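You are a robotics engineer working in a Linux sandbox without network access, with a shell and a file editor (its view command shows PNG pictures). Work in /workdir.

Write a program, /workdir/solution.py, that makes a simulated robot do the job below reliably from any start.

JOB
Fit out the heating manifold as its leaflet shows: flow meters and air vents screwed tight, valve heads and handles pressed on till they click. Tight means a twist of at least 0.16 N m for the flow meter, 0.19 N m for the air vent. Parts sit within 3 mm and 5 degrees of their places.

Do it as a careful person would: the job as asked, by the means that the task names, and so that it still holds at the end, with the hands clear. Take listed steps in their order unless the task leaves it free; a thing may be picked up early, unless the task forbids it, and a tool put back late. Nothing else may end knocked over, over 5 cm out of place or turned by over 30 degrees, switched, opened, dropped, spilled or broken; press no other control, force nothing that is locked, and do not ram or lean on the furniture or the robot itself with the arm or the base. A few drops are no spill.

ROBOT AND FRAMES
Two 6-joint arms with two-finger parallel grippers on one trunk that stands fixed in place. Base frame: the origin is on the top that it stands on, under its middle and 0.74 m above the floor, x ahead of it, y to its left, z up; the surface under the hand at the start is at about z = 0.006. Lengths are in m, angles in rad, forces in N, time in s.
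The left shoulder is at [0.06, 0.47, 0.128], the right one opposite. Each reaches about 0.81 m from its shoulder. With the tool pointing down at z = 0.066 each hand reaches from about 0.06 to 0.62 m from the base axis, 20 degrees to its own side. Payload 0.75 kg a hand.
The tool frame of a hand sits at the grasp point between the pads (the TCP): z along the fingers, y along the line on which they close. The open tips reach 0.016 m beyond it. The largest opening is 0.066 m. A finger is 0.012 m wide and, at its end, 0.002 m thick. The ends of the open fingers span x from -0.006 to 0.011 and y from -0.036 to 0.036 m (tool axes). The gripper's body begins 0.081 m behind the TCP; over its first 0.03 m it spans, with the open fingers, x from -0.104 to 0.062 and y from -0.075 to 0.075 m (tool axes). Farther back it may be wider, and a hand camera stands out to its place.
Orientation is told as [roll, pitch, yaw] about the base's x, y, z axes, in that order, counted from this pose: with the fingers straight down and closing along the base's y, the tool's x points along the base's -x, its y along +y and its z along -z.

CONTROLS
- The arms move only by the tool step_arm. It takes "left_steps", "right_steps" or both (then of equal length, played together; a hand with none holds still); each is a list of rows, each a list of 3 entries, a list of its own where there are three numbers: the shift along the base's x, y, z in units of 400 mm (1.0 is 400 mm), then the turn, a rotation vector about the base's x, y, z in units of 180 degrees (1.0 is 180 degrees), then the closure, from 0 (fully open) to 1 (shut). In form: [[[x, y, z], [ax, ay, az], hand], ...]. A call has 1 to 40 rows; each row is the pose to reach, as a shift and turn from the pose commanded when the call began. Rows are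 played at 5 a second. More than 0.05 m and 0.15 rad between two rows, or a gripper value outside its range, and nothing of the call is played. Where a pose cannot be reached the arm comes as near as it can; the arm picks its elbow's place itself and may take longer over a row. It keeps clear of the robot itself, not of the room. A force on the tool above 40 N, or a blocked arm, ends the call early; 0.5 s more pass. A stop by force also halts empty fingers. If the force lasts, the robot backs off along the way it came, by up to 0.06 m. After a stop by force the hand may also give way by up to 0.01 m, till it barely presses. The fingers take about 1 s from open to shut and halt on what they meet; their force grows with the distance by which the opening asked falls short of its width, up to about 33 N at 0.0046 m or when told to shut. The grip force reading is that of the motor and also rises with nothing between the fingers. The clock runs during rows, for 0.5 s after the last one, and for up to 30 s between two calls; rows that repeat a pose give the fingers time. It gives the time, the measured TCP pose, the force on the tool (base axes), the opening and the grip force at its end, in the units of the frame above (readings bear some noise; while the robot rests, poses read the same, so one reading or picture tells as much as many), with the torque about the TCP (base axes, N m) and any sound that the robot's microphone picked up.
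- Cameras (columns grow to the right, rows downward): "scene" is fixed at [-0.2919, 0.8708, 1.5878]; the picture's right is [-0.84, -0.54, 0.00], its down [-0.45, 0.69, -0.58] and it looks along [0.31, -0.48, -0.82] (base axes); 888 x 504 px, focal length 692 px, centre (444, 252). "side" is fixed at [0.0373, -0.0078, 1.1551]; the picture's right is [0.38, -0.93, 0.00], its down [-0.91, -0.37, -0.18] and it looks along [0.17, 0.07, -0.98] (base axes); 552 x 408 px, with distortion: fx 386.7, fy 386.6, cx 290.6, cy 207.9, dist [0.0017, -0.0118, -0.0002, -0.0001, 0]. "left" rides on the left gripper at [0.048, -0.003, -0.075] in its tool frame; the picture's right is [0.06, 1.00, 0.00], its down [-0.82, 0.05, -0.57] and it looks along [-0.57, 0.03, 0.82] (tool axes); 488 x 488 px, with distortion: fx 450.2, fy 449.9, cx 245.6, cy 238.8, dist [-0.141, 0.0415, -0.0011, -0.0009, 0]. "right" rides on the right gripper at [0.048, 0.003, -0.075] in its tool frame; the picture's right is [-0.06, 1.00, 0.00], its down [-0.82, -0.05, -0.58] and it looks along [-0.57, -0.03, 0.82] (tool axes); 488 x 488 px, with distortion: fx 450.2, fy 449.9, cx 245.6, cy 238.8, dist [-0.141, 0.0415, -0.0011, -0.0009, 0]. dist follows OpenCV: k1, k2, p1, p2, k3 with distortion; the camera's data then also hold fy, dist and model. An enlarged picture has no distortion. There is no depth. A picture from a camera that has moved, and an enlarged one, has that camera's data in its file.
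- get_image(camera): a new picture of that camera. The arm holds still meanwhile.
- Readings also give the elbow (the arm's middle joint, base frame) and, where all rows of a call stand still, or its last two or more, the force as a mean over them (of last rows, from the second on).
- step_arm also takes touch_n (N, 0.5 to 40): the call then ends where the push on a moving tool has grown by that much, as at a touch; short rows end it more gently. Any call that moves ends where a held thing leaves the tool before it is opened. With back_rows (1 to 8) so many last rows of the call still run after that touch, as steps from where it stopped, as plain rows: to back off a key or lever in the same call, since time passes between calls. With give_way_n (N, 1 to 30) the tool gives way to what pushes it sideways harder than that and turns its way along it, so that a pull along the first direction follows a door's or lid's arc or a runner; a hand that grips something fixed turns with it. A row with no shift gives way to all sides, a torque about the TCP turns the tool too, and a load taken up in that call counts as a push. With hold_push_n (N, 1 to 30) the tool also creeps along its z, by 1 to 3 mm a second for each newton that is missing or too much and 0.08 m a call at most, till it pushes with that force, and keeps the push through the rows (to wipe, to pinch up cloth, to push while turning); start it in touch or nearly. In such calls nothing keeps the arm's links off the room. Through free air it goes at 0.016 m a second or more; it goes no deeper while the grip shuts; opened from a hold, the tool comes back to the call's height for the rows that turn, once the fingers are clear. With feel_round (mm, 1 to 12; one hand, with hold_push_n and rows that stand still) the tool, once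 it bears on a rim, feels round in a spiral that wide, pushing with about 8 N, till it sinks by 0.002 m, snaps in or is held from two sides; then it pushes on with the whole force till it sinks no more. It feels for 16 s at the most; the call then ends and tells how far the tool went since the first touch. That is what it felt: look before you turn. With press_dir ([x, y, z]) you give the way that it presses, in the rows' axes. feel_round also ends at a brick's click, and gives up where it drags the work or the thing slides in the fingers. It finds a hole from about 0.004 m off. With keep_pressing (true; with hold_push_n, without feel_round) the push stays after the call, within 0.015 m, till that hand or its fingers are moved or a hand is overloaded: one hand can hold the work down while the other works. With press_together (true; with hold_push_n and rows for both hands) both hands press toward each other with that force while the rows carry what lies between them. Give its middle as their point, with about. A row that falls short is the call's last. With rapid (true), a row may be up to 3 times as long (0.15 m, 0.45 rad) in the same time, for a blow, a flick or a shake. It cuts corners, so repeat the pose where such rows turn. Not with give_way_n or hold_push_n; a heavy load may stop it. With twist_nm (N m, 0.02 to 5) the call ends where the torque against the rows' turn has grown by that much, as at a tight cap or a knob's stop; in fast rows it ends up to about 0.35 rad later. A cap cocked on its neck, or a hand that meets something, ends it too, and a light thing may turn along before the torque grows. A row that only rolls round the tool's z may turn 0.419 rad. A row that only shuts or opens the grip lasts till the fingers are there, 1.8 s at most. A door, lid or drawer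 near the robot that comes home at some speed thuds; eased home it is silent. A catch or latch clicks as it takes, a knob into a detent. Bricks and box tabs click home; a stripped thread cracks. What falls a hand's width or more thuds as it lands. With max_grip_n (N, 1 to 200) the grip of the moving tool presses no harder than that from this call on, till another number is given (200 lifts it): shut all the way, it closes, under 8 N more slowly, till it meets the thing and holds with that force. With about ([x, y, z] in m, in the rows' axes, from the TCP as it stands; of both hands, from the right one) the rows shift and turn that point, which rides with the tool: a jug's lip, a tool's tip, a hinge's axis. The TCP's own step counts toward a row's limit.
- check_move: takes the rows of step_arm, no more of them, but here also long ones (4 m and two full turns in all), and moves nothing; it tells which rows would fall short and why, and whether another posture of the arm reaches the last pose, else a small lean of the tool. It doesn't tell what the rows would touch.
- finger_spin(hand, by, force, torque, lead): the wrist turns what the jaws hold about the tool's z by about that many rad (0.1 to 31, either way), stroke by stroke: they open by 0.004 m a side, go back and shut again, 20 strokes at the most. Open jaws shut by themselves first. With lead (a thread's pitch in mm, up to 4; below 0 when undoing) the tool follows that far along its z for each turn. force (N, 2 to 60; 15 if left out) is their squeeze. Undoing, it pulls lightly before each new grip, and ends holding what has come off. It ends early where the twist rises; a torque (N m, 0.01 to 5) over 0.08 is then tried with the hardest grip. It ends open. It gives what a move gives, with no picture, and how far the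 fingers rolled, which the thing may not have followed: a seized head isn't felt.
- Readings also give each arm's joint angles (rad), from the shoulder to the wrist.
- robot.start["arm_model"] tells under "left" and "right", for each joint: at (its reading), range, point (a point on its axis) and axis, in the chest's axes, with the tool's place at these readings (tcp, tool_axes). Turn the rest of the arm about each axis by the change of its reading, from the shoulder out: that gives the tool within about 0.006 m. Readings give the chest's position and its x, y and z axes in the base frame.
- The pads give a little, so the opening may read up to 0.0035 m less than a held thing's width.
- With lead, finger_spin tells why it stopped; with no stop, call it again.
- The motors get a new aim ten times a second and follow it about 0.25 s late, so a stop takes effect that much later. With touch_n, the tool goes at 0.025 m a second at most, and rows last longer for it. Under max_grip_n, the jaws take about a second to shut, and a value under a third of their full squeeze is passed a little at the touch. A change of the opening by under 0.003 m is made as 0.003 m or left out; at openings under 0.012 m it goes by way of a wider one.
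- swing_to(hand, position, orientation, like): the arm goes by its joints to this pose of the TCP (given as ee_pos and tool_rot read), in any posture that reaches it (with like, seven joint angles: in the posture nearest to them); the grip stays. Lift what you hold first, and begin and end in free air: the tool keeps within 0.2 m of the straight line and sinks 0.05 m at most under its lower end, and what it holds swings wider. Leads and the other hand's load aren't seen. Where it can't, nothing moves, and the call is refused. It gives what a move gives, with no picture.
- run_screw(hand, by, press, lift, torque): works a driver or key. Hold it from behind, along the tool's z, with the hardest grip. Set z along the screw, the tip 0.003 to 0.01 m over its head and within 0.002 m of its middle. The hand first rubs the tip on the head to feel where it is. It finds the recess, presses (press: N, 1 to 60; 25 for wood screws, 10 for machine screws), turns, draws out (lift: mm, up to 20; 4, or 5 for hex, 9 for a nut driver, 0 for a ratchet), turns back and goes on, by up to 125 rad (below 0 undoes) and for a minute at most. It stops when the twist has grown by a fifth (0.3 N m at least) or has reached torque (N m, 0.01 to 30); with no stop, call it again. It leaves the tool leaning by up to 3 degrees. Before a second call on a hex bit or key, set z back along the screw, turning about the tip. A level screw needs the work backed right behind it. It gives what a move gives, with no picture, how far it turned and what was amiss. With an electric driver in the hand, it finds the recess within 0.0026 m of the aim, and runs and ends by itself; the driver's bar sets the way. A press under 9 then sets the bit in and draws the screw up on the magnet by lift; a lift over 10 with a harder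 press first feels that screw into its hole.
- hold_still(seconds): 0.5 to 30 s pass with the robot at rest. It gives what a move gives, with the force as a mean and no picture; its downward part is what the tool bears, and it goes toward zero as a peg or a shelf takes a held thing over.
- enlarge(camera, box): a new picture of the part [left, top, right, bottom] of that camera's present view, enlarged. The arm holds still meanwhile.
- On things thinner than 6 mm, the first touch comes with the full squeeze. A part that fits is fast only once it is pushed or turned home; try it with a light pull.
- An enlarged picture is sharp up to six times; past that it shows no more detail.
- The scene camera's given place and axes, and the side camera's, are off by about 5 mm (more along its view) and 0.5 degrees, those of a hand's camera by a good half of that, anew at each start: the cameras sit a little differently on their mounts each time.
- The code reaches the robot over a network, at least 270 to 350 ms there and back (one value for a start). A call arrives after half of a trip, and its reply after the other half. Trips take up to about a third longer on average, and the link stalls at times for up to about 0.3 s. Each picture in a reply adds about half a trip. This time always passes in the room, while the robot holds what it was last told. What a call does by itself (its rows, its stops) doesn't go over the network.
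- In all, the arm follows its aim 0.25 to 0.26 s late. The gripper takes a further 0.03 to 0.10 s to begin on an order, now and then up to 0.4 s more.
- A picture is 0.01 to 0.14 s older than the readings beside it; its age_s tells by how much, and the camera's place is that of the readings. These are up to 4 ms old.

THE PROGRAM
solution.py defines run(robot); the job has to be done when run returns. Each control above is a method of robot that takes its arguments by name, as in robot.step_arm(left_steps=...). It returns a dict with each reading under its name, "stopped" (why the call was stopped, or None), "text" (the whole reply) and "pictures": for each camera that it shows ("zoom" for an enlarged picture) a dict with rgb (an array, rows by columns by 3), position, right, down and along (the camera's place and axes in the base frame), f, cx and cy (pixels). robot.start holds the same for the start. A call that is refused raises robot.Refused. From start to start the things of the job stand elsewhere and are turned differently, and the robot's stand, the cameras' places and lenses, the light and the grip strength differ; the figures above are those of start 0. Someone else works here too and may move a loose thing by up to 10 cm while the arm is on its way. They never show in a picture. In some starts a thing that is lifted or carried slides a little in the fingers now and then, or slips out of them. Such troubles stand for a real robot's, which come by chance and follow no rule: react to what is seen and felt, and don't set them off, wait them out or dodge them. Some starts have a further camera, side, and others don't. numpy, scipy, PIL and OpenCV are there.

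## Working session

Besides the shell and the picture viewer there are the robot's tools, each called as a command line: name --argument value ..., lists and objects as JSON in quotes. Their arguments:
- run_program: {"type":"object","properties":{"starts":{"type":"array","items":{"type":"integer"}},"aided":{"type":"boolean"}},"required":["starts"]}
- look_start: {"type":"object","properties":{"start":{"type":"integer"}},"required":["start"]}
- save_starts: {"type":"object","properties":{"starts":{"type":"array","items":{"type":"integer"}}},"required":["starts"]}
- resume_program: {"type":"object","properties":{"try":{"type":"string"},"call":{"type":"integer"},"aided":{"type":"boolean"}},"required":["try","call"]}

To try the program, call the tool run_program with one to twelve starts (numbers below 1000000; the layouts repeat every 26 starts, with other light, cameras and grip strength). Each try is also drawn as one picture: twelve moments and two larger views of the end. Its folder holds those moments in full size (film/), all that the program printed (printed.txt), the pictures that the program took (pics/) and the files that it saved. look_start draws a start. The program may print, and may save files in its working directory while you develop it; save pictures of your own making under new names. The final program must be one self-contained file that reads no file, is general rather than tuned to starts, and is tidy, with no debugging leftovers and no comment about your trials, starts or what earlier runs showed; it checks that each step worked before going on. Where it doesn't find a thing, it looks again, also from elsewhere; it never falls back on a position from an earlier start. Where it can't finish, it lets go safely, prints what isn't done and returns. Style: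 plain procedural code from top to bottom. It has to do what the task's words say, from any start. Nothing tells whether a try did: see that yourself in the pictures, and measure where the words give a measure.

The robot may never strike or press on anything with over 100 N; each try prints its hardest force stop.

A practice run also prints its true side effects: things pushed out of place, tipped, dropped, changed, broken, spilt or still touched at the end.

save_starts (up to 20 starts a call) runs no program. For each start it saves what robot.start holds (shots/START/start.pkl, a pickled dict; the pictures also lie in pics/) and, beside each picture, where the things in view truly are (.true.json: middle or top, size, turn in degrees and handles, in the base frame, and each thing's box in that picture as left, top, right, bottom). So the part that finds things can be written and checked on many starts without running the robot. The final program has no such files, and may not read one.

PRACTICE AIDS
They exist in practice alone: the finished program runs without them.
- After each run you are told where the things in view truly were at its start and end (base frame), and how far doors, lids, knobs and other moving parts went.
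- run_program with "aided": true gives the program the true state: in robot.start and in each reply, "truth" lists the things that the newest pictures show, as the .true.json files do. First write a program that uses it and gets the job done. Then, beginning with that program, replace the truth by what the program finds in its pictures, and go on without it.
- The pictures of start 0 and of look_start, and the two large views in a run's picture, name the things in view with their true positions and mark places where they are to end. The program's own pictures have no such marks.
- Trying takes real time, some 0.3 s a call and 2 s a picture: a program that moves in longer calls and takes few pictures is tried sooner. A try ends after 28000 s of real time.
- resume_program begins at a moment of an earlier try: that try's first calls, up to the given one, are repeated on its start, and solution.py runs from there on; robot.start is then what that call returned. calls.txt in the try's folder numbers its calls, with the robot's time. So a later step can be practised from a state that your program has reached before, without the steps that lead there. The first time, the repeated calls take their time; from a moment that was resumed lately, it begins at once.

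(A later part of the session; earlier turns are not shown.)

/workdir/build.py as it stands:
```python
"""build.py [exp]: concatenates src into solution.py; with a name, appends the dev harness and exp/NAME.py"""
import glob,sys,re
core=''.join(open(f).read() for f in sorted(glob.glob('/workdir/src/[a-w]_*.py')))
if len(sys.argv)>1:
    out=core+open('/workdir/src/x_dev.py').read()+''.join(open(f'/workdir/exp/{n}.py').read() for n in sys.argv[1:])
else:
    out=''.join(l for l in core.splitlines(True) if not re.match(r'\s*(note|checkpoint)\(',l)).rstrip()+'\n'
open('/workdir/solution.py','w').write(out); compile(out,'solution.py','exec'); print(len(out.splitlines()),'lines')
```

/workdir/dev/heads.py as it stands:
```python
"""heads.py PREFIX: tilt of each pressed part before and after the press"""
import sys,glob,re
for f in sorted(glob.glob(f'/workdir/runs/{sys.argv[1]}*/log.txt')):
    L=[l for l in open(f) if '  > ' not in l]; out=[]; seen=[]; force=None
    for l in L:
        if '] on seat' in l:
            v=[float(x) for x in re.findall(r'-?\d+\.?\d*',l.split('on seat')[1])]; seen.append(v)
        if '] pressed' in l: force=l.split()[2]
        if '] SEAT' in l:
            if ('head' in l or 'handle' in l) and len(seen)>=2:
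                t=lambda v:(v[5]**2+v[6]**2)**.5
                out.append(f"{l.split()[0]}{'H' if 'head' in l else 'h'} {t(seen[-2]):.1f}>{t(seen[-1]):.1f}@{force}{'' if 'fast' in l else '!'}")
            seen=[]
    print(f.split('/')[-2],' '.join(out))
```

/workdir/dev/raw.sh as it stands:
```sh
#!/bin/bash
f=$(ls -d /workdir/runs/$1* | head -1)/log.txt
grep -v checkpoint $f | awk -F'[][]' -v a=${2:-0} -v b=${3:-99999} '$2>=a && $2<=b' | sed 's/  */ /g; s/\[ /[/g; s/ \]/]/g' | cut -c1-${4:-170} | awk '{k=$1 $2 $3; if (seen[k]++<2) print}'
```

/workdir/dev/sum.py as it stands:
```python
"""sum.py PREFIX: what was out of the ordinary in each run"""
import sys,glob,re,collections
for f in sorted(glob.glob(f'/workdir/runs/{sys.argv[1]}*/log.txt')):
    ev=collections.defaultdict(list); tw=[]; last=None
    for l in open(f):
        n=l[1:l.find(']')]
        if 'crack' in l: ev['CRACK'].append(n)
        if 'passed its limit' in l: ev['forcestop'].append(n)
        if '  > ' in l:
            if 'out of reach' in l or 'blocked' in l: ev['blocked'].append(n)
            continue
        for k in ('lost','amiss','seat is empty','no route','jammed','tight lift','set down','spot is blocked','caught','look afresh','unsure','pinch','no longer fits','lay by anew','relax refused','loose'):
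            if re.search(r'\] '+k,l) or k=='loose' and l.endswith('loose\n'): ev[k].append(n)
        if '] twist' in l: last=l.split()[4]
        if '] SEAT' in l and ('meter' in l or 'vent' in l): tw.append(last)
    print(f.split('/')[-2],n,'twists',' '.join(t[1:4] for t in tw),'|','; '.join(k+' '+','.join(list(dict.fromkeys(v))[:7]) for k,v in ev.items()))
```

run_program --starts '[78,79,81,91,93,96,101,102,103]'

```text
start 78: the program ran to its end; ended at 2268 s after 1227 calls; force stops 0; side effects: none; picture: runs/043_start78/film.png
truly, at the start (base frame, m): flow meter middle [0.469, -0.252, 0.013], turned 133.0 degrees; flow meter middle [0.395, -0.192, 0.013], turned -109.0 degrees; flow meter middle [0.238, -0.144, 0.013], turned -133.0 degrees; flow meter middle [0.108, -0.102, 0.013], turned 80.0 degrees; air vent middle [0.285, -0.368, 0.017], turned -30.0 degrees; air vent middle [0.435, -0.311, 0.016], turned -176.0 degrees; valve head middle [0.471, 0.096, 0.02], turned -96.0 degrees; valve head middle [0.342, 0.226, 0.02], turned 71.0 degrees; valve head middle [0.219, 0.135, 0.02], turned 137.0 degrees; valve head middle [0.51, 0.347, 0.02], turned -115.0 degrees; valve handle middle [0.129, 0.156, 0.008], turned 93.0 degrees; valve handle middle [0.248, 0.021, 0.008], turned 103.0 degrees; manifold leaflet middle [0.614, 0.005, 0.133], turned -90.0 degrees
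truly, at the end (base frame, m): flow meter middle [0.39, 0.02, 0.123], turned 44.0 degrees; flow meter middle [0.39, -0.08, 0.123], turned -78.0 degrees; flow meter middle [0.39, 0.07, 0.123], turned 83.0 degrees; flow meter middle [0.39, -0.03, 0.123], turned 90.0 degrees; air vent middle [0.39, -0.14, 0.132], turned -109.0 degrees; air vent middle [0.3, -0.14, 0.098], turned -57.0 degrees; valve head middle [0.3, 0.02, 0.107], turned 135.0 degrees; valve head middle [0.3, -0.03, 0.107], turned 103.0 degrees; valve head middle [0.299, -0.081, 0.107], turned 10.0 degrees; valve head middle [0.299, 0.071, 0.107], turned 80.0 degrees; valve handle middle [0.39, 0.13, 0.126], turned -90.0 degrees; valve handle middle [0.3, 0.13, 0.092], turned -90.0 degrees; cable grommet middle [0.21, -0.58, 0.023], turned -90.0 degrees; consumer unit cover middle [0.355, -0.53, 0.013], turned -90.0 degrees; cable grommet middle [0.21, -0.64, 0.023], turned -90.0 degrees; cable grommet middle [0.21, -0.7, 0.023], turned -90.0 degrees

start 79: the program ran to its end; ended at 2164 s after 1137 calls; force stops 0; side effects: none; picture: runs/043_start79/film.png
truly, at the start (base frame, m): flow meter middle [0.177, -0.243, 0.013], turned -125.0 degrees; flow meter middle [0.212, 0.035, 0.013], turned 89.0 degrees; flow meter middle [0.096, 0.04, 0.013], turned -123.0 degrees; flow meter middle [0.314, -0.262, 0.013], turned -125.0 degrees; air vent middle [0.384, -0.089, 0.016], turned -72.0 degrees; air vent middle [0.479, 0.039, 0.017], turned 170.0 degrees; valve head middle [0.156, 0.14, 0.02], turned 83.0 degrees; valve head middle [0.47, 0.206, 0.02], turned -44.0 degrees; valve head middle [0.179, 0.361, 0.02], turned -1.0 degrees; valve head middle [0.338, 0.351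, 0.02], turned 167.0 degrees; valve handle middle [0.075, 0.333, 0.008], turned 93.0 degrees; valve handle middle [0.34, 0.421, 0.008], turned 146.0 degrees; manifold leaflet middle [0.614, 0.105, 0.133], turned -90.0 degrees; consumer unit cover middle [0.355, -0.43, 0.013], turned -90.0 degrees
truly, at the end (base frame, m): flow meter middle [0.39, 0.12, 0.123], turned 70.0 degrees; flow meter middle [0.39, 0.07, 0.123], turned 64.0 degrees; flow meter middle [0.39, 0.17, 0.123], turned 124.0 degrees; flow meter middle [0.39, 0.02, 0.123], turned -87.0 degrees; air vent middle [0.39, -0.04, 0.132], turned -100.0 degrees; air vent middle [0.3, -0.04, 0.098], turned 84.0 degrees; valve head middle [0.3, 0.12, 0.107], turned -80.0 degrees; valve head middle [0.3, 0.07, 0.107], turned 81.0 degrees; valve head middle [0.3, 0.02, 0.107], turned -65.0 degrees; valve head middle [0.3, 0.17, 0.107], turned 79.0 degrees; valve handle middle [0.39, 0.23, 0.126], turned -89.0 degrees; valve handle middle [0.3, 0.23, 0.092], turned -90.0 degrees; cable grommet middle [0.21, -0.54, 0.023], turned -90.0 degrees; cable grommet middle [0.21, -0.6, 0.023], turned -90.0 degrees; cable grommet middle [0.21, -0.48, 0.023], turned -90.0 degrees; consumer unit cover middle [0.355, -0.43, 0.013], turned -90.0 degrees

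start 81: the program ran to its end; ended at 2276 s after 1235 calls; force stops 0; side effects: none; picture: runs/043_start81/film.png
truly, at the start (base frame, m): flow meter middle [0.334, -0.086, 0.013], turned -172.0 degrees; flow meter middle [0.198, 0.092, 0.013], turned -133.0 degrees; flow meter middle [0.491, 0.204, 0.013], turned -103.0 degrees; flow meter middle [0.384, -0.279, 0.013], turned -173.0 degrees; air vent middle [0.168, -0.125, 0.017], turned -25.0 degrees; air vent middle [0.476, -0.058, 0.016], turned 49.0 degrees; valve head middle [0.345, 0.437, 0.02], turned 129.0 degrees; valve head middle [0.223, 0.268, 0.02], turned 107.0 degrees; valve head middle [0.206, 0.187, 0.02], turned -158.0 degrees; valve head middle [0.228, 0.367, 0.02], turned -79.0 degrees; valve handle middle [0.155, 0.314, 0.008], turned 112.0 degrees; valve handle middle [0.202, -0.045, 0.008], turned 161.0 degrees; manifold leaflet middle [0.622, 0.178, 0.133], turned -89.0 degrees; cover screw middle [0.215, -0.355, 0.016], turned -90.0 degrees; cover screw middle [0.215, -0.395, 0.016], turned -90.0 degrees
truly, at the end (base frame, m): flow meter middle [0.39, 0.02, 0.123], turned -49.0 degrees; flow meter middle [0.39, 0.07, 0.123], turned 35.0 degrees; flow meter middle [0.39, 0.12, 0.123], turned 32.0 degrees; flow meter middle [0.39, 0.17, 0.123], turned 25.0 degrees; air vent middle [0.39, -0.04, 0.132], turned -137.0 degrees; air vent middle [0.3, -0.04, 0.098], turned -56.0 degrees; valve head middle [0.3, 0.17, 0.107], turned -117.0 degrees; valve head middle [0.3, 0.02, 0.107], turned -113.0 degrees; valve head middle [0.3, 0.07, 0.107], turned 80.0 degrees; valve head middle [0.3, 0.12, 0.107], turned 72.0 degrees; valve handle middle [0.39,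 0.23, 0.126], turned -90.0 degrees; valve handle middle [0.3, 0.23, 0.092], turned -90.0 degrees; cable grommet middle [0.21, -0.54, 0.023], turned -90.0 degrees; cable grommet middle [0.21, -0.6, 0.023], turned -90.0 degrees; cable grommet middle [0.21, -0.48, 0.023], turned -90.0 degrees; consumer unit cover middle [0.355, -0.43, 0.013], turned -90.0 degrees

start 91: the program ran to its end; ended at 2297 s after 1219 calls; force stops 0; side effects: none; picture: runs/043_start91/film.png
truly, at the start (base frame, m): flow meter middle [0.245, -0.049, 0.015], turned -172.0 degrees; flow meter middle [0.171, -0.202, 0.013], turned 35.0 degrees; flow meter middle [0.195, 0.097, 0.013], turned -70.0 degrees; flow meter middle [0.191, -0.323, 0.013], turned 39.0 degrees; air vent middle [0.474, -0.173, 0.017], turned 177.0 degrees; air vent middle [0.229, -0.155, 0.017], turned 135.0 degrees; valve head middle [0.218, 0.36, 0.02], turned 1.0 degrees; valve head middle [0.151, 0.288, 0.02], turned -67.0 degrees; valve head middle [0.467, 0.072, 0.02], turned -68.0 degrees; valve head middle [0.374, 0.366, 0.02], turned -52.0 degrees; valve handle middle [0.232, 0.205, 0.008], turned -1.0 degrees; valve handle middle [0.443, 0.241, 0.008], turned -112.0 degrees; consumer unit cover middle [0.355, -0.53, 0.013], turned -90.0 degrees; cable grommet middle [0.21, -0.58, 0.023], turned -90.0 degrees; cable grommet middle [0.21, -0.64, 0.023], turned -90.0 degrees; cable grommet middle [0.21, -0.7, 0.023], turned -90.0 degrees
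truly, at the end (base frame, m): flow meter middle [0.39, 0.07, 0.123], turned 85.0 degrees; flow meter middle [0.39, -0.08, 0.123], turned -62.0 degrees; flow meter middle [0.39, -0.03, 0.123], turned 71.0 degrees; flow meter middle [0.39, 0.02, 0.123], turned -144.0 degrees; air vent middle [0.3, -0.14, 0.098], turned -57.0 degrees; air vent middle [0.39, -0.14, 0.132], turned -41.0 degrees; valve head middle [0.3, -0.03, 0.107], turned 81.0 degrees; valve head middle [0.3, -0.08, 0.107], turned -101.0 degrees; valve head middle [0.3, 0.07, 0.107], turned 89.0 degrees; valve head middle [0.3, 0.02, 0.107], turned 131.0 degrees; valve handle middle [0.39, 0.13, 0.126], turned 90.0 degrees; valve handle middle [0.3, 0.13, 0.092], turned 90.0 degrees; cable grommet middle [0.21, -0.58, 0.023], turned -90.0 degrees; consumer unit cover middle [0.355, -0.53, 0.013], turned -90.0 degrees; cable grommet middle [0.21, -0.64, 0.023], turned -90.0 degrees; cable grommet middle [0.21, -0.7, 0.023], turned -90.0 degrees

start 93: the program ran to its end; ended at 2347 s after 1254 calls; force stops 0; side effects: none; picture: runs/043_start93/film.png
truly, at the start (base frame, m): flow meter middle [0.437, -0.112, 0.013], turned 112.0 degrees; flow meter middle [0.337, -0.26, 0.013], turned -28.0 degrees; flow meter middle [0.169, -0.288, 0.013], turned -179.0 degrees; flow meter middle [0.16, -0.109, 0.013], turned -172.0 degrees; air vent middle [0.219, 0.1, 0.017], turned -107.0 degrees; air vent middle [0.497, -0.163, 0.017], turned -87.0 degrees; valve head middle [0.275, 0.344, 0.02], turned 103.0 degrees; valve head middle [0.157, 0.331, 0.02], turned -138.0 degrees; valve head middle [0.576, 0.435, 0.02], turned 47.0 degrees; valve head middle [0.094, 0.157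, 0.02], turned -76.0 degrees; valve handle middle [0.399, 0.334, 0.008], turned 135.0 degrees; valve handle middle [0.161, 0.21, 0.008], turned 94.0 degrees; manifold leaflet middle [0.617, 0.131, 0.133], turned -90.0 degrees
truly, at the end (base frame, m): flow meter middle [0.39, 0.07, 0.123], turned -84.0 degrees; flow meter middle [0.39, 0.02, 0.123], turned -77.0 degrees; flow meter middle [0.39, 0.17, 0.123], turned 108.0 degrees; flow meter middle [0.39, 0.12, 0.123], turned 87.0 degrees; air vent middle [0.3, -0.04, 0.098], turned -110.0 degrees; air vent middle [0.39, -0.04, 0.132], turned 175.0 degrees; valve head middle [0.3, 0.12, 0.107], turned -99.0 degrees; valve head middle [0.3, 0.02, 0.107], turned -63.0 degrees; valve head middle [0.3, 0.17, 0.107], turned -128.0 degrees; valve head middle [0.3, 0.07, 0.107], turned 79.0 degrees; valve handle middle [0.39, 0.23, 0.126], turned -91.0 degrees; valve handle middle [0.3, 0.23, 0.092], turned -90.0 degrees; cable grommet middle [0.21, -0.54, 0.023], turned -90.0 degrees; cable grommet middle [0.21, -0.6, 0.023], turned -90.0 degrees; cable grommet middle [0.21, -0.48, 0.023], turned -90.0 degrees; consumer unit cover middle [0.355, -0.43, 0.013], turned -90.0 degrees

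start 96: the program ran to its end; ended at 2269 s after 1210 calls; force stops 0; side effects: none; picture: runs/043_start96/film.png
truly, at the start (base frame, m): flow meter middle [0.114, -0.329, 0.013], turned 152.0 degrees; flow meter middle [0.104, -0.201, 0.013], turned 38.0 degrees; flow meter middle [0.189, -0.101, 0.013], turned 66.0 degrees; flow meter middle [0.25, -0.067, 0.013], turned -163.0 degrees; air vent middle [0.128, -0.076, 0.016], turned 92.0 degrees; air vent middle [0.555, -0.228, 0.017], turned -2.0 degrees; valve head middle [0.246, 0.077, 0.02], turned 82.0 degrees; valve head middle [0.216, 0.426, 0.02], turned 94.0 degrees; valve head middle [0.306, 0.387, 0.02], turned -13.0 degrees; valve head middle [0.195, 0.214, 0.02], turned 130.0 degrees; valve handle middle [0.287, 0.3, 0.008], turned 48.0 degrees; valve handle middle [0.193, 0.282, 0.008], turned -11.0 degrees; manifold leaflet middle [0.551, 0.087, 0.133], turned -87.0 degrees; cover screw middle [0.215, -0.405, 0.016], turned -90.0 degrees; cover screw middle [0.215, -0.445, 0.016], turned -90.0 degrees; consumer unit cover middle [0.355, -0.48, 0.013], turned -90.0 degrees
truly, at the end (base frame, m): flow meter middle [0.39, 0.12, 0.123], turned 153.0 degrees; flow meter middle [0.39, 0.02, 0.123], turned -84.0 degrees; flow meter middle [0.39, 0.07, 0.123], turned 154.0 degrees; flow meter middle [0.39, -0.03, 0.123], turned -88.0 degrees; air vent middle [0.3, -0.09, 0.098], turned -56.0 degrees; air vent middle [0.39, -0.09, 0.132], turned 144.0 degrees; valve head middle [0.3, 0.12, 0.107], turned 54.0 degrees; valve head middle [0.3, 0.07, 0.107], turned 88.0 degrees; valve head middle [0.3, -0.029, 0.107], turned -113.0 degrees; valve head middle [0.3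, 0.02, 0.107], turned -124.0 degrees; valve handle middle [0.39, 0.18, 0.126], turned -90.0 degrees; valve handle middle [0.3, 0.18, 0.092], turned -88.0 degrees; cable grommet middle [0.21, -0.53, 0.023], turned -90.0 degrees; cable grommet middle [0.21, -0.59, 0.023], turned -90.0 degrees; consumer unit cover middle [0.355, -0.48, 0.013], turned -90.0 degrees; cable grommet middle [0.21, -0.65, 0.023], turned -90.0 degrees

start 101: the program ran to its end; ended at 2194 s after 1231 calls; force stops 0; side effects: none; picture: runs/043_start101/film.png
truly, at the start (base frame, m): flow meter middle [0.413, -0.089, 0.015], turned -113.0 degrees; flow meter middle [0.088, -0.138, 0.013], turned 29.0 degrees; flow meter middle [0.23, 0.164, 0.013], turned 99.0 degrees; flow meter middle [0.213, -0.123, 0.013], turned 49.0 degrees; air vent middle [0.459, -0.032, 0.017], turned -7.0 degrees; air vent middle [0.472, 0.055, 0.017], turned -164.0 degrees; valve head middle [0.288, 0.435, 0.02], turned 43.0 degrees; valve head middle [0.186, 0.065, 0.02], turned 69.0 degrees; valve head middle [0.363, 0.36, 0.02], turned 8.0 degrees; valve head middle [0.47, 0.382, 0.02], turned -116.0 degrees; valve handle middle [0.078, 0.26, 0.008], turned 41.0 degrees; valve handle middle [0.202, 0.224, 0.008], turned 6.0 degrees; cable grommet middle [0.21, -0.48, 0.023], turned -90.0 degrees; consumer unit cover middle [0.355, -0.43, 0.013], turned -90.0 degrees; cable grommet middle [0.21, -0.54, 0.023], turned -90.0 degrees; cover screw middle [0.215, -0.355, 0.016], turned -90.0 degrees
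truly, at the end (base frame, m): flow meter middle [0.39, 0.02, 0.123], turned -98.0 degrees; flow meter middle [0.39, 0.07, 0.123], turned -113.0 degrees; flow meter middle [0.39, 0.12, 0.123], turned -120.0 degrees; flow meter middle [0.39, 0.17, 0.123], turned 116.0 degrees; air vent middle [0.39, -0.04, 0.132], turned -115.0 degrees; air vent middle [0.3, -0.04, 0.098], turned -71.0 degrees; valve head middle [0.3, 0.12, 0.107], turned -99.0 degrees; valve head middle [0.3, 0.07, 0.107], turned -72.0 degrees; valve head middle [0.3, 0.02, 0.107], turned -82.0 degrees; valve head middle [0.3, 0.17, 0.107], turned -101.0 degrees; valve handle middle [0.39, 0.23, 0.126], turned 90.0 degrees; valve handle middle [0.3, 0.23, 0.092], turned 91.0 degrees; cable grommet middle [0.21, -0.54, 0.023], turned -90.0 degrees; cable grommet middle [0.21, -0.6, 0.023], turned -90.0 degrees; cable grommet middle [0.21, -0.48, 0.023], turned -90.0 degrees; consumer unit cover middle [0.355, -0.43, 0.013], turned -90.0 degrees

start 102: the program ran to its end; ended at 2520 s after 1376 calls; force stops 0; side effects: none; picture: runs/043_start102/film.png
truly, at the start (base frame, m): flow meter middle [0.469, -0.189, 0.013], turned 173.0 degrees; flow meter middle [0.209, -0.016, 0.013], turned 36.0 degrees; flow meter middle [0.208, -0.297, 0.013], turned -114.0 degrees; flow meter middle [0.351, -0.355, 0.013], turned 153.0 degrees; air vent middle [0.192, -0.216, 0.017], turned -74.0 degrees; air vent middle [0.462, 0.011, 0.016], turned 62.0 degrees; valve head middle [0.084, 0.274, 0.02], turned -115.0 degrees; valve head middle [0.353, 0.239, 0.02], turned 163.0 degrees; valve head middle [0.498, 0.289, 0.02], turned 95.0 degrees; valve head middle [0.254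, 0.263, 0.02], turned 157.0 degrees; valve handle middle [0.094, 0.162, 0.008], turned 121.0 degrees; valve handle middle [0.439, 0.366, 0.008], turned -17.0 degrees; manifold leaflet middle [0.62, -0.005, 0.133], turned -91.0 degrees
truly, at the end (base frame, m): flow meter middle [0.39, -0.08, 0.123], turned -29.0 degrees; flow meter middle [0.39, -0.03, 0.123], turned -107.0 degrees; flow meter middle [0.39, 0.07, 0.123], turned -62.0 degrees; flow meter middle [0.39, 0.02, 0.123], turned -67.0 degrees; air vent middle [0.39, -0.14, 0.132], turned -112.0 degrees; air vent middle [0.3, -0.14, 0.098], turned -40.0 degrees; valve head middle [0.3, -0.08, 0.107], turned -118.0 degrees; valve head middle [0.3, -0.03, 0.107], turned 101.0 degrees; valve head middle [0.3, 0.07, 0.107], turned 95.0 degrees; valve head middle [0.3, 0.02, 0.107], turned 99.0 degrees; valve handle middle [0.39, 0.13, 0.126], turned 90.0 degrees; valve handle middle [0.3, 0.13, 0.092], turned 92.0 degrees; cable grommet middle [0.21, -0.58, 0.023], turned -90.0 degrees; consumer unit cover middle [0.355, -0.53, 0.013], turned -90.0 degrees; cable grommet middle [0.21, -0.64, 0.023], turned -90.0 degrees; cable grommet middle [0.21, -0.7, 0.023], turned -90.0 degrees

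start 103: the program ran to its end; ended at 2247 s after 1207 calls; force stops 0; side effects: none; picture: runs/043_start103/film.png
truly, at the start (base frame, m): flow meter middle [0.312, -0.188, 0.013], turned 168.0 degrees; flow meter middle [0.5, -0.311, 0.013], turned -102.0 degrees; flow meter middle [0.153, -0.33, 0.013], turned 70.0 degrees; flow meter middle [0.157, 0.013, 0.013], turned -115.0 degrees; air vent middle [0.08, -0.29, 0.017], turned -175.0 degrees; air vent middle [0.166, -0.221, 0.016], turned 144.0 degrees; valve head middle [0.308, 0.424, 0.02], turned 22.0 degrees; valve head middle [0.229, 0.081, 0.02], turned -99.0 degrees; valve head middle [0.463, 0.081, 0.02], turned 91.0 degrees; valve head middle [0.283, 0.319, 0.02], turned 122.0 degrees; valve handle middle [0.23, 0.214, 0.008], turned 72.0 degrees; valve handle middle [0.484, 0.227, 0.008], turned 10.0 degrees; cover screw middle [0.215, -0.495, 0.016], turned -90.0 degrees; consumer unit cover middle [0.355, -0.53, 0.013], turned -90.0 degrees; cable grommet middle [0.21, -0.58, 0.023], turned -90.0 degrees; cable grommet middle [0.21, -0.64, 0.023], turned -90.0 degrees
truly, at the end (base frame, m): flow meter middle [0.39, 0.02, 0.123], turned -154.0 degrees; flow meter middle [0.39, -0.08, 0.123], turned -74.0 degrees; flow meter middle [0.39, -0.03, 0.123], turned -94.0 degrees; flow meter middle [0.39, 0.07, 0.123], turned 89.0 degrees; air vent middle [0.3, -0.14, 0.098], turned -29.0 degrees; air vent middle [0.39, -0.14, 0.132], turned -33.0 degrees; valve head middle [0.3, -0.03, 0.107], turned 110.0 degrees; valve head middle [0.3, -0.08, 0.107], turned -72.0 degrees; valve head middle [0.3, 0.02, 0.107], turned -95.0 degrees; valve head middle [0.3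, 0.07, 0.107], turned 81.0 degrees; valve handle middle [0.39, 0.13, 0.126], turned 90.0 degrees; valve handle middle [0.3, 0.13, 0.092], turned 90.0 degrees; cable grommet middle [0.21, -0.58, 0.023], turned -90.0 degrees; consumer unit cover middle [0.355, -0.53, 0.013], turned -90.0 degrees; cover screw middle [0.215, -0.495, 0.016], turned -90.0 degrees; cable grommet middle [0.21, -0.64, 0.023], turned -90.0 degrees
```

```bash
cd /workdir && python3 dev/sum.py 043; python3 dev/heads.py 043; cat runs/043*/printed.txt | head
```

```text
043_start101 1231 twists .29 .29 .28 .28 .35 .31 | pinch 80,405
043_start102 1376 twists .28 .30 .25 .29 .30 .38 | lost 81,470; pinch 85,100,452,474,679; tight lift 484; lay by anew 897
043_start103 1207 twists .29 .28 .28 .28 .34 .32 | unsure 67; pinch 97
043_start78 1227 twists .26 .28 .25 .34 .45 .46 | pinch 94,119,646; unsure 754,922
043_start79 1137 twists .27 .27 .27 .28 .33 .37 | unsure 64; pinch 68,94,951
043_start81 1235 twists .28 .28 .26 .31 .40 .71 | unsure 64,855,863; pinch 68
043_start91 1219 twists .31 .31 .27 .29 .30 .63 | no longer fits 320; unsure 493,683,691,695; blocked 946,1022
043_start93 1254 twists .29 .30 .28 .28 .34 .33 | unsure 64; pinch 68,935; blocked 664,732,740,748,847
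043_start96 1210 twists .30 .27 .30 .29 .30 .36 | pinch 64,89,1068; blocked 390,401
043_start101 [807]H 2.1>0.4@26 [879]H 1.3>1.1@23 [942]H 3.0>1.1@26 [1037]H 0.6>0.7@26 [1119]h 2.1>1.6@23 [1230]h 4.8>3.0@26
043_start102 [859]H 0.6>0.4@23 [992]H 1.5>0.7@26 [1086]H 5.5>0.9@20 [1180]H 1.8>0.3@26 [1267]h 1.2>1.3@26 [1375]h 3.4>1.4@20
043_start103 [720]H 2.3>0.4@23 [787]H 1.3>0.9@23 [851]H 2.6>0.7@23 [985]H 1.7>0.8@20 [1100]h 1.1>1.6@23 [1206]h 0.8>0.9@23
043_start78 [821]H 2.8>3.4@20 [892]H 2.2>0.9@20 [991]H 1.8>0.8@26 [1054]H 2.2>2.6@17 [1144]h 0.8>0.9@23 [1226]h 1.4>0.8@23
043_start79 [706]H 2.6>0.3@26 [770]H 3.0>1.1@26 [852]H 0.5>0.9@20 [951]H 2.5>0.8@26 [1057]h 1.2>1.8@23 [1136]h 1.4>1.1@23
043_start81 [764]H 2.2>0.4@26 [826]H 1.9>0.9@23 [928]H 1.2>1.0@20 [1034]H 1.5>1.0@26 [1119]h 1.8>1.5@26 [1234]h 1.6>3.4@26
043_start91 [762]H 1.1>0.6@17 [824]H 2.4>1.0@23 [914]H 3.6>0.7@23 [1020]H 2.6>0.8@23 [1128]h 1.7>1.3@20 [1218]h 1.0>1.4@26
043_start93 [726]H 2.6>0.2@23 [840]H 2.6>1.1@26 [935]H 1.9>0.8@17 [1050]H 1.4>0.8@23 [1141]h 1.6>1.1@23 [1253]h 1.7>1.2@26
043_start96 [751]H 1.8>0.9@20 [810]H 0.3>1.1@20 [875]H 2.1>0.6@23 [962]H 2.6>0.8@20 [1068]h 1.1>1.3@23 [1209]h 0.5>1.1@26
```

```bash
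cd /workdir && python3 build.py && sed -n 1,190p solution.py
```

```text
1943 lines
"""Fit out the heating manifold: flow meters, air vents, valve heads, handles.

All places are reckoned in the manifold's frame (origin under the middle of its
ports, x away from the robot, y along the pipes toward the ball valves, z up).
"""
from itertools import product
from types import SimpleNamespace as Record

import cv2
import numpy as np
from scipy.optimize import least_squares
from scipy.spatial.transform import Rotation

HANDS = ("left", "right")
X, Y, Z = np.eye(3)
S = Record()  # what is known of the robot and the bench; filled in by run()


# ---------------------------------------------------------------- frames

def turn(vector):
    return Rotation.from_rotvec(vector).as_matrix()


def turn_of(matrix):
    return Rotation.from_matrix(matrix[..., :3, :3]).as_rotvec()


def frame(rot=np.eye(3), pos=(0, 0, 0)):
    pose = np.zeros(np.shape(rot)[:-2] + (4, 4))
    pose[..., :3, :3], pose[..., :3, 3], pose[..., 3, 3] = rot, pos, 1
    return pose


def shift(vector):
    return frame(pos=vector)


def spin(vector, about=np.zeros(3)):
    rot = turn(vector)
    return frame(rot, about - rot @ about)


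def carry(pose, points):
    return points @ pose[:3, :3].T + pose[:3, 3]


def length(vectors):
    return np.linalg.norm(vectors, axis=-1)


def unit(vectors):
    return vectors / (length(vectors)[..., None] + 1e-12)


def angle_between(a, b):
    return np.arctan2(length(np.cross(a, b)), np.dot(a, b))


def axis_frame(axis, pos):
    """A frame with its z along axis and its x level."""
    z = unit(np.asarray(axis, float))
    x = unit(np.cross(Z, z)) if abs(z[2]) < 0.999 else unit(np.cross(Y, z))
    return frame(np.column_stack([x, np.cross(z, x), z]), pos)


invert = np.linalg.inv


# ---------------------------------------------------------------- solids

def prism(corners, half, pose, colour=None, sharp=True):
    """A convex polygon (counter-clockwise) drawn out along z. Sharp: its edges show."""
    corners = np.array(corners, float)
    normals = unit(np.roll(corners, -1, 0) - corners)[:, ::-1] * [1, -1]
    return Record(pose=pose, half=half, radius=length(corners).max(), corners=corners, normals=normals,
                  offsets=(normals * corners).sum(1), colour=colour, sharp=sharp)


def box(x, y, z, colour=None, sharp=True):
    a, b = (x[1] - x[0]) / 2, (y[1] - y[0]) / 2
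    return prism([(a, b), (-a, b), (-a, -b), (a, -b)], (z[1] - z[0]) / 2,
                 shift(np.mean([x, y, z], 1)), colour, sharp)


def rod(a, b, radius, colour=None, sharp=True):
    """A cylinder from a to b; with a equal to b, the rim of an upright hole."""
    a, b = np.array(a, float), np.array(b, float)
    return Record(pose=axis_frame(b - a if length(b - a) else Z, (a + b) / 2), half=length(b - a) / 2,
                  radius=radius, corners=None, colour=colour, sharp=sharp)


def lathe(*sections):
    return [rod(low * Z, high * Z, *rest) for low, high, *rest in sections]


def placed(solids, pose):
    return [Record(**{**vars(s), "pose": pose @ s.pose}) for s in solids]


def corners_of(solid):
    around = np.arange(16) * np.pi / 8
    flat = solid.radius * np.column_stack([np.cos(around), np.sin(around)]) if solid.corners is None else solid.corners
    return carry(solid.pose, np.column_stack([np.repeat(flat, 2, 0), np.tile([-solid.half, solid.half], len(flat))]))


def surface_of(solids, step=0.002):
    """Points all over the solids' sides and ends."""
    points = []
    for solid in solids:
        low, high = corners_of(solid).reshape(-1, 2, 3).swapaxes(0, 1)
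        ring = np.vstack([np.linspace(a, b, 1 + int(length(b - a) / step), False) for a, b in zip(low, np.roll(low, -1, 0))])
        rise = np.linspace(0, 1, 2 + int(2 * solid.half / step))[:, None, None] * (high[0] - low[0])
        inner = np.vstack([low.mean(0) + scale * (ring[::2] - low.mean(0)) for scale in (0.4, 0.7)])
        points += [(ring + rise).reshape(-1, 3), (inner + rise[[0, -1]]).reshape(-1, 3)]
    return np.vstack(points)


def distance_to(solid, points):
    local = (points - solid.pose[:3, 3]) @ solid.pose[:3, :3]
    if solid.corners is None:
        side = np.hypot(local[..., 0], local[..., 1]) - solid.radius
    else:
        side = (local[..., :2] @ solid.normals.T - solid.offsets).max(-1)
    end = np.abs(local[..., 2]) - solid.half
    return np.hypot(np.maximum(side, 0), np.maximum(end, 0)) + np.minimum(np.maximum(side, end), 0)


def ray_entry(solid, eye, rays, shrink=0.0):
    """How far along each ray (in units of its length) the solid is entered; inf if it is missed."""
    o, d = (eye - solid.pose[:3, 3]) @ solid.pose[:3, :3], rays @ solid.pose[:3, :3] + 1e-12
    ends = (np.array([[-1], [1]]) * (solid.half - shrink) - o[2]) / d[:, 2]
    near, far = ends.min(0), ends.max(0)
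    if solid.corners is None:
        a, b = d[:, 0] ** 2 + d[:, 1] ** 2, d[:, :2] @ o[:2]
        root = np.sqrt(np.maximum(b * b - a * (o[:2] @ o[:2] - (solid.radius - shrink) ** 2), 0))
        near, far = np.maximum(near, (-b - root) / a), np.minimum(far, (-b + root) / a)
    else:
        rate = solid.normals @ d[:, :2].T
        cut = (solid.offsets - shrink - solid.normals @ o[:2])[:, None] / rate
        near = np.maximum(near, np.where(rate < 0, cut, -np.inf).max(0))
        far = np.minimum(far, np.where(rate > 0, cut, np.inf).min(0))
    return np.where((near < far) & (far > 0), near, np.inf)


def hidden(solids, eye, points):
    """Which of the points the solids cover, seen from eye."""
    covered, rays = np.zeros(len(points), bool), points - eye
    solids = [s for s in solids if s.half > 0.0006]
    if not solids or not len(points):
        return covered
    centres = np.array([s.pose[:3, 3] for s in solids]) - eye
    aside = (centres ** 2).sum(1) - ((unit(rays) @ centres.T) ** 2).max(0)
    for solid, squared in zip(solids, aside):
        if squared < solid.radius ** 2 + solid.half ** 2:
            covered |= ray_entry(solid, eye, rays, 0.0005) < 1
    return covered


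def outline(solids, eye, step):
    """Points along the edges and contours of solids as seen from eye, with their tangents."""
    points, tangents = [], []
    for solid in (s for s in solids if s.sharp):
        ends = (-solid.half, solid.half) if solid.half else (0,)
        flat, runs, lines = solid.corners, [], []
        if flat is None:
            count = max(int(9 * solid.radius / step), 10)
            around = np.arange(count) * 2 * np.pi / count
            ring = np.column_stack([np.cos(around), np.sin(around), 0 * around])
            runs = [(ring * solid.radius + z * Z, ring[:, [1, 0, 2]] * [-1, 1, 0]) for z in ends]
            e = (eye - solid.pose[:3, 3]) @ solid.pose[:3, :3]
            graze = np.arctan2(e[1], e[0]) + np.array([-1, 1]) * np.arccos(solid.radius / max(length(e[:2]), solid.radius))
            flat = solid.radius * np.column_stack([np.cos(graze), np.sin(graze)])
        else:
            lines = [((*a, z), (*b, z)) for a, b in zip(flat, np.roll(flat, -1, 0)) for z in ends]
        for a, b in np.array(lines + [((*p, -solid.half), (*p, solid.half)) for p in flat]):
            count = round(length(b - a) / step)
            along = (np.arange(count)[:, None] + 0.5) / max(count, 1)
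            runs.append((a + along * (b - a), np.tile(unit(b - a), (count, 1))))
        points.append(carry(solid.pose, np.vstack([p for p, _ in runs])))
        tangents.append(np.vstack([t for _, t in runs]) @ solid.pose[:3, :3].T)
    return np.vstack(points), np.vstack(tangents)


# ---------------------------------------------------------------- the manifold and its parts

FLOW, RETURN = np.array([0.045, 0, 0.108]), np.array([-0.045, 0, 0.074])  # middle of each bar's top
PORTS_Y, VENT_Y, STEM_Y = (-0.075, -0.025, 0.025, 0.075), -0.135, 0.1354
BOARD_TOP, RACK_TOP = 0.012, 0.028
METER_HOLES = [np.array([x, y, RACK_TOP]) for x in (-0.08, -0.02) for y in (-0.235, -0.295)]
```

```bash
cd /workdir && dev/raw.sh 043_start78 795 822 170 | grep -v ' > '; dev/raw.sh 043_start78 1036 1055 170 | grep -v ' > '; dev/raw.sh 043_start81 1 2000 170 | grep -B6 -A1 -E 'twist .* 0\.7[01]' | cut -c1-150; dev/raw.sh 043_start91 1 2000 170 | grep -B6 -A1 -E 'twist [0-9.]+ [0-9.]+ 0\.6[23]' | cut -c1-150
```

```text
[799] on seat 0.72 409 [0. -1.4 2.3] [2.8 -0.1 0.]
[808] top [0.7 -1.2 4.3]
[809] pressed 7 [0.4 -3.3 -0.6] [0. 0.] [-0.6, 0.4, 8.0] []
[810] pressed 11 [0.4 -3.4 -0.7] [-0.3 2.] [2.1, -3.5, 13.1] []
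[811] pressed 11 [0.1 -3. -0.8] [-0.5 4.] [3.4, -4.9, 13.2] []
[812] pressed 11 [-0.4 -2.2 -1.] [-0.6 6.] [2.5, -5.3, 13.3] []
[813] pressed 11 [-0.4 -0.9 -1.3] [-0.3 7.5] [3.6, -6.6, 13.2] []
[814] pressed 14 [-0.5 -0.5 -1.3] [-0. 8.2] [3.1, -5.5, 16.1] []
[815] pressed 17 [-0.8 0.6 -1.6] [0.3 8.5] [0.5, -2.0, 16.6] []
[816] pressed 20 [-0.9 1.3 -4.6] [0.8 8.1] [-0.5, -0.4, 16.2] ['snap']
[821] on seat 0.73 417 [-0.7 1.1 -1.2] [-3. -1.7 -0.]
[821] after press False
[821] SEAT valve head fast
[821] choose valve head [-55. 297. 20.] [0.87 0.49 -0.] left 0.04 [0.785 0. 0.001 0.004] pick 1.78 seat 1.84 total 3.62 67
[1038] top [-1. 0. 4.7]
[1039] pressed 7 [0.1 2.2 -0.1] [0. 0.] [0.6, -0.6, 6.9] []
[1040] pressed 11 [0.1 2. -0.2] [-0.1 -1.5] [0.6, 0.7, 13.1] []
[1041] pressed 11 [-0.3 1.6 -0.4] [-0.2 -2.9] [1.1, 2.9, 12.3] []
[1042] pressed 11 [-0.4 1.4 -0.5] [0. -4.1] [1.3, 3.7, 13.2] []
[1043] pressed 11 [-0.5 1.2 -0.5] [0.3 -5.] [2.8, 5.0, 14.4] []
[1044] pressed 14 [-0.7 1. -0.4] [0.6 -5.9] [2.2, 5.4, 16.0] []
[1045] pressed 14 [-0.8 0.8 -0.4] [1.1 -6.6] [2.0, 5.4, 14.8] []
[1046] pressed 14 [-0.8 0.7 -0.4] [1.6 -7.2] [2.5, 5.7, 16.5] []
[1047] pressed 14 [-0.8 0.6 -0.6] [2.1 -7.6] [2.9, 6.4, 15.8] []
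[1048] pressed 17 [-0.6 -0.9 -1.6] [2.7 -8.] [-0.3, 1.2, 14.3] []
[1049] pressed 17 [-0.7 -1.3 -3.5] [3.1 -7.4] [0.5, 3.1, 15.7] ['snap']
[1054] on seat 0.72 418 [-0.3 -0.9 -0.6] [1.8 -1.9 -0.]
[1054] after press False
[1054] SEAT valve head fast
[1054] choose red handle [-216. 161. 8.] [1. 0.08 0.01] left 0.056 [0.785 1. 0.006 0.013] pick 1.46 seat -9 total 2.16 4
[700] twist 18.4 0.126 0.026 True [-45. -135.1 119.7] 0.031
[701] > step_arm {'right_steps': 2} p=[-44.9 -135.2 119.6] F=[6.0, 7.0, 0.1] T=[0.25, 0.25, 0.38] w=0.031 ff=33.5 
[701] twist 18.8 0.389 0.289 True [-44.9 -135.2 119.6] 0.031
[702] > step_arm {'right_steps': 1} p=[-44.9 -135.2 119.6] F=[4.7, 6.2, 1.0] T=[0.18, 0.12, 0.36] w=0.031 ff=33.0 
[702] twist 18.9 0.366 0.266 True [-44.9 -135.2 119.6] 0.031
[703] > step_arm {'right_steps': 1} p=[-45.6 -135.5 119.3] F=[5.2, 5.5, 0.2] T=[0.07, -0.01, 0.81] w=0.0312 ff=32.3 
[703] twist 19.0 0.812 0.712 True [-45.6 -135.5 119.3] 0.0312
[704] > step_arm {'right_steps': 1, 'max_grip_n': 200} p=[-46.1 -135.4 119.5] F=[4.7, 5.8, -0.7] T=[-0.02, -0.04, 0.07] w=0.0454 ff=0.1 
[673] twist 18.0 0.09 -0.01 True [-44.8 -135.2 123.7] 0.0327
[674] > step_arm {'right_steps': 2} p=[-44.9 -135.1 123.6] F=[-1.0, -2.8, 0.9] T=[0.03, 0.24, 0.12] w=0.0327 ff=33.1 
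[674] twist 18.4 0.124 0.024 True [-44.9 -135.1 123.6] 0.0327
[675] > step_arm {'right_steps': 2} p=[-44.9 -135.1 123.5] F=[-0.6, -3.9, 1.0] T=[0.27, 0.21, 0.41] w=0.0327 ff=32.9 
[675] twist 18.8 0.399 0.299 True [-44.9 -135.1 123.5] 0.0327
[676] > step_arm {'right_steps': 1} p=[-44.6 -134.9 123.5] F=[-0.4, -1.9, 0.5] T=[-0.06, 0.13, 0.73] w=0.0327 ff=33.1 
[676] twist 18.9 0.735 0.635 True [-44.6 -134.9 123.5] 0.0327
[677] > step_arm {'right_steps': 1, 'max_grip_n': 200} p=[-44.5 -134.6 123.7] F=[-2.6, -3.5, -0.4] T=[0.0, 0.0, 0.08] w=0.0448 ff=0.1 
```

```bash
cd /workdir && dev/raw.sh 043_start93 722 752 190;  dev/raw.sh 043_start96 382 392 190
```

```text
[722] > step_arm {'left_steps': 2} p=[-41.5 77.4 152.] F=[4.3, -4.6, -0.6] T=[0.0, 0.06, -0.07] w=0.0075 ff=0.0 
[723] > step_arm {'left_steps': 8} p=[-44. 77.4 190.5] F=[-0.3, 1.3, -3.2] T=[-0.07, 0.03, 0.02] w=0.0075 ff=0.1 
[724] > step_arm {'left_steps': 1} p=[-44.8 77. 191.3] F=[-0.7, 2.0, -2.5] T=[-0.08, -0.04, 0.0] w=0.0296 ff=0.0 
[725] > hold_still {'seconds': 0.5} p=[-44.8 76.8 191.7] F=[-1.2, 0.7, -1.8] T=[-0.07, -0.04, 0.02] w=0.0296 ff=0.0 
[726] > get_image {'camera': 'left'} {'taken': ''} pic 78
[726] on seat 0.74 424 [-0.1 0.3 -1.2] [0.1 -0.2 0.]
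[726] after press False
[726] SEAT valve head fast
[726] choose valve head [-189. 235. 21.] [0.74 0.67 -0.01] left 0.04 [0.654 1. 0.003 0.002] pick 1.62 seat 1.98 total 3.3 65
[727] > step_arm {'left_steps': 27} p=[-151.8 268.4 57.6] F=[1.6, -1.2, 1.6] T=[-0.02, 0.09, -0.01] w=0.0296 ff=0.1 
[728] > step_arm {'left_steps': 1} p=[-152.2 268.6 57.] F=[0.7, -0.5, 1.5] T=[0.09, -0.06, -0.01] w=0.0557 ff=0.0 
[729] > hold_still {'seconds': 0.5} p=[-152.3 268.6 57.] F=[0.1, -0.7, 1.1] T=[0.06, -0.05, 0.0] w=0.0557 ff=0.0 
[730] > get_image {'camera': 'left'} {'taken': ''} pic 79
[730] close 0.73 314 -0.56 19.0 [0.1 0.3 0.2] [-0.1 0.1 0.1]
[731] > step_arm {'left_steps': 1} p=[-151.8 268.6 56.1] F=[-0.2, 0.1, 2.1] T=[0.04, 0.1, -0.03] w=0.0557 ff=0.1 
[732] > step_arm {'left_steps': 8, 'touch_n': 10} p=[-160.5 259.6 45.] F=[1.1, 0.3, 2.3] T=[0.03, 0.12, 0.0] w=0.0557 ff=0.1 {'left hand out of reach, approached as far as the arm can': "row
[733] > swing_to {'hand': 'left'} p=[-160.5 259.8 44.7] F=[-2.9, 0.1, 0.8] T=[-0.06, 0.02, 0.01] w=0.0557 ff=0.1 
[733] at grasp [3.1 0.9 -37.6]
[734] > step_arm {'left_steps': 1} p=[-160.5 259.8 44.7] F=[-2.6, -0.8, 1.5] T=[-0.04, 0.04, 0.01] w=0.0557 ff=0.1 
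[735] > step_arm {'left_steps': 5} p=[-150.5 269.3 57.] F=[-1.2, -1.0, -2.9] T=[0.04, -0.1, 0.03] w=0.0557 ff=0.0 
[735] choose valve head [-189. 235. 21.] [0.74 0.67 -0.01] left 0.04 [0.654 1. 0.003 0.002] pick 1.62 seat 1.98 total 3.0 65
[736] > step_arm {'left_steps': 1} p=[-150.3 269.3 57.1] F=[-0.8, -0.8, -1.6] T=[0.03, -0.08, 0.01] w=0.0557 ff=0.0 
[737] > hold_still {'seconds': 0.5} p=[-149.9 269.2 57.2] F=[-0.8, -0.9, -3.0] T=[0.02, -0.07, 0.01] w=0.0557 ff=0.1 
[738] > get_image {'camera': 'left'} {'taken': ''} pic 80
[738] close 0.73 315 -0.55 19.0 [-0.2 -0.2 -0.1] [0. -0. 0.]
[739] > step_arm {'left_steps': 1} p=[-148.3 269.2 56.2] F=[1.3, 0.0, 1.4] T=[0.06, 0.13, -0.02] w=0.0557 ff=0.1 
[740] > step_arm {'left_steps': 8, 'touch_n': 10} p=[-162.4 255.7 39.9] F=[0.6, 0.6, 2.0] T=[0.07, 0.04, 0.01] w=0.0557 ff=0.0 {'left hand out of reach, approached as far as the arm can': "r
[741] > swing_to {'hand': 'left'} p=[-162.2 255.7 39.3] F=[-2.9, 0.6, -0.3] T=[-0.03, -0.05, 0.01] w=0.0557 ff=0.1 
[741] at grasp [5.1 2.8 -31.5]
[742] > step_arm {'left_steps': 1} p=[-161.6 255.7 39.5] F=[-1.6, 0.1, -0.4] T=[0.0, -0.07, 0.02] w=0.0557 ff=0.0 
[743] > step_arm {'left_steps': 6} p=[-151.2 267.9 56.6] F=[-1.0, -0.7, -3.6] T=[-0.04, -0.12, 0.02] w=0.0557 ff=0.0 
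[743] choose valve head [-189. 235. 21.] [0.74 0.67 -0.01] left 0.04 [0.654 1. 0.003 0.002] pick 1.62 seat 1.98 total 2.7 65
[744] > step_arm {'left_steps': 1} p=[-151. 268. 56.6] F=[0.1, -1.8, -1.9] T=[-0.03, -0.1, 0.03] w=0.0557 ff=0.2 
[745] > hold_still {'seconds': 0.5} p=[-150.7 268. 56.8] F=[-0.7, -0.8, -3.8] T=[-0.05, -0.08, 0.01] w=0.0557 ff=0.0 
[746] > get_image {'camera': 'left'} {'taken': ''} pic 81
[746] close 0.72 313 -0.55 19.0 [0. 0. -0.1] [-0.1 0.1 0.]
[747] > step_arm {'left_steps': 1} p=[-149. 267.8 55.1] F=[2.9, 0.9, -0.8] T=[-0.07, 0.04, -0.05] w=0.0557 ff=0.0 
[748] > step_arm {'left_steps': 8, 'touch_n': 10} p=[-162.2 256.4 41.3] F=[0.7, 0.9, 1.9] T=[-0.01, 0.06, 0.0] w=0.0557 ff=0.0 {'left hand out of reach, approached as far as the arm can': "r
[749] > swing_to {'hand': 'left'} p=[-162.2 256.6 40.8] F=[-2.4, -0.2, -0.6] T=[-0.04, 0.03, 0.03] w=0.0557 ff=0.2 
[749] at grasp [4.1 2.2 -33.]
[750] > step_arm {'left_steps': 1} p=[-162. 256.6 40.9] F=[-2.2, -0.6, 0.4] T=[-0.04, 0.02, 0.01] w=0.0557 ff=0.1 
[751] > step_arm {'left_steps': 5} p=[-151.7 268. 56.5] F=[-1.4, -0.8, -2.9] T=[-0.02, -0.11, 0.01] w=0.0557 ff=0.1 
[751] choose valve head [-71. 252. 18.] [0.24 -0.97 0.01] left 0.04 [1.44 0. 0.002 0.002] pick 1.9 seat -9 total 2.74 65
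[752] > step_arm {'left_steps': 21} p=[-65.4 238.5 75.7] F=[1.0, -0.2, 1.3] T=[-0.01, -0.03, -0.06] w=0.0557 ff=0.0 
[382] > step_arm {'right_steps': 23} p=[-225.6 -362.5 80.1] F=[0.9, 0.3, 2.1] T=[-0.07, -0.02, -0.02] w=0.0363 ff=0.1 
[383] > step_arm {'right_steps': 1} p=[-226.4 -363. 79.8] F=[1.3, 1.3, 1.3] T=[-0.06, 0.06, 0.05] w=0.0424 ff=0.0 
[384] > hold_still {'seconds': 0.5} p=[-226.4 -363.1 79.6] F=[0.9, 1.2, 1.0] T=[-0.04, 0.07, 0.02] w=0.0424 ff=0.0 
[385] > get_image {'camera': 'right'} {'taken': ''} pic 46
[385] close 0.72 293 1.7 12.5 [0.2 -0.2 -0.2] [0.6 1.1 1.3]
[386] > step_arm {'right_steps': 1} p=[-226.3 -362.7 78.1] F=[0.7, -0.1, 1.8] T=[-0.02, 0.04, -0.02] w=0.0424 ff=0.1 
[387] > step_arm {'right_steps': 8, 'touch_n': 10} p=[-228.8 -368.3 35.8] F=[0.6, 1.4, 1.6] T=[-0.09, -0.04, -0.02] w=0.0424 ff=0.1 
[388] > step_arm {'right_steps': 1} p=[-229.3 -370.8 34.6] F=[-0.2, 1.4, 1.7] T=[-0.02, -0.05, -0.05] w=0.0424 ff=0.0 
[389] > step_arm {'right_steps': 1} p=[-229.1 -371.1 33.] F=[-0.5, 1.6, 1.9] T=[-0.08, -0.04, -0.02] w=0.0424 ff=0.3 
[390] > step_arm {'right_steps': 5, 'touch_n': 8} p=[-229.2 -371.2 32.6] F=[-0.4, 0.4, 1.5] T=[-0.06, -0.05, -0.02] w=0.0424 ff=0.1 {'right hand out of reach, approached as far as the arm ca
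[391] > swing_to {'hand': 'right'} p=[-229.2 -371.4 32.5] F=[-0.3, 0.8, 0.3] T=[0.0, -0.03, -0.05] w=0.0424 ff=0.1 
[391] at grasp [0.6 -0.2 -9.7]
[392] > step_arm {'right_steps': 1} p=[-229. -371.4 32.5] F=[-0.2, 1.2, -0.3] T=[-0.04, -0.02, -0.05] w=0.0424 ff=0.0 
```

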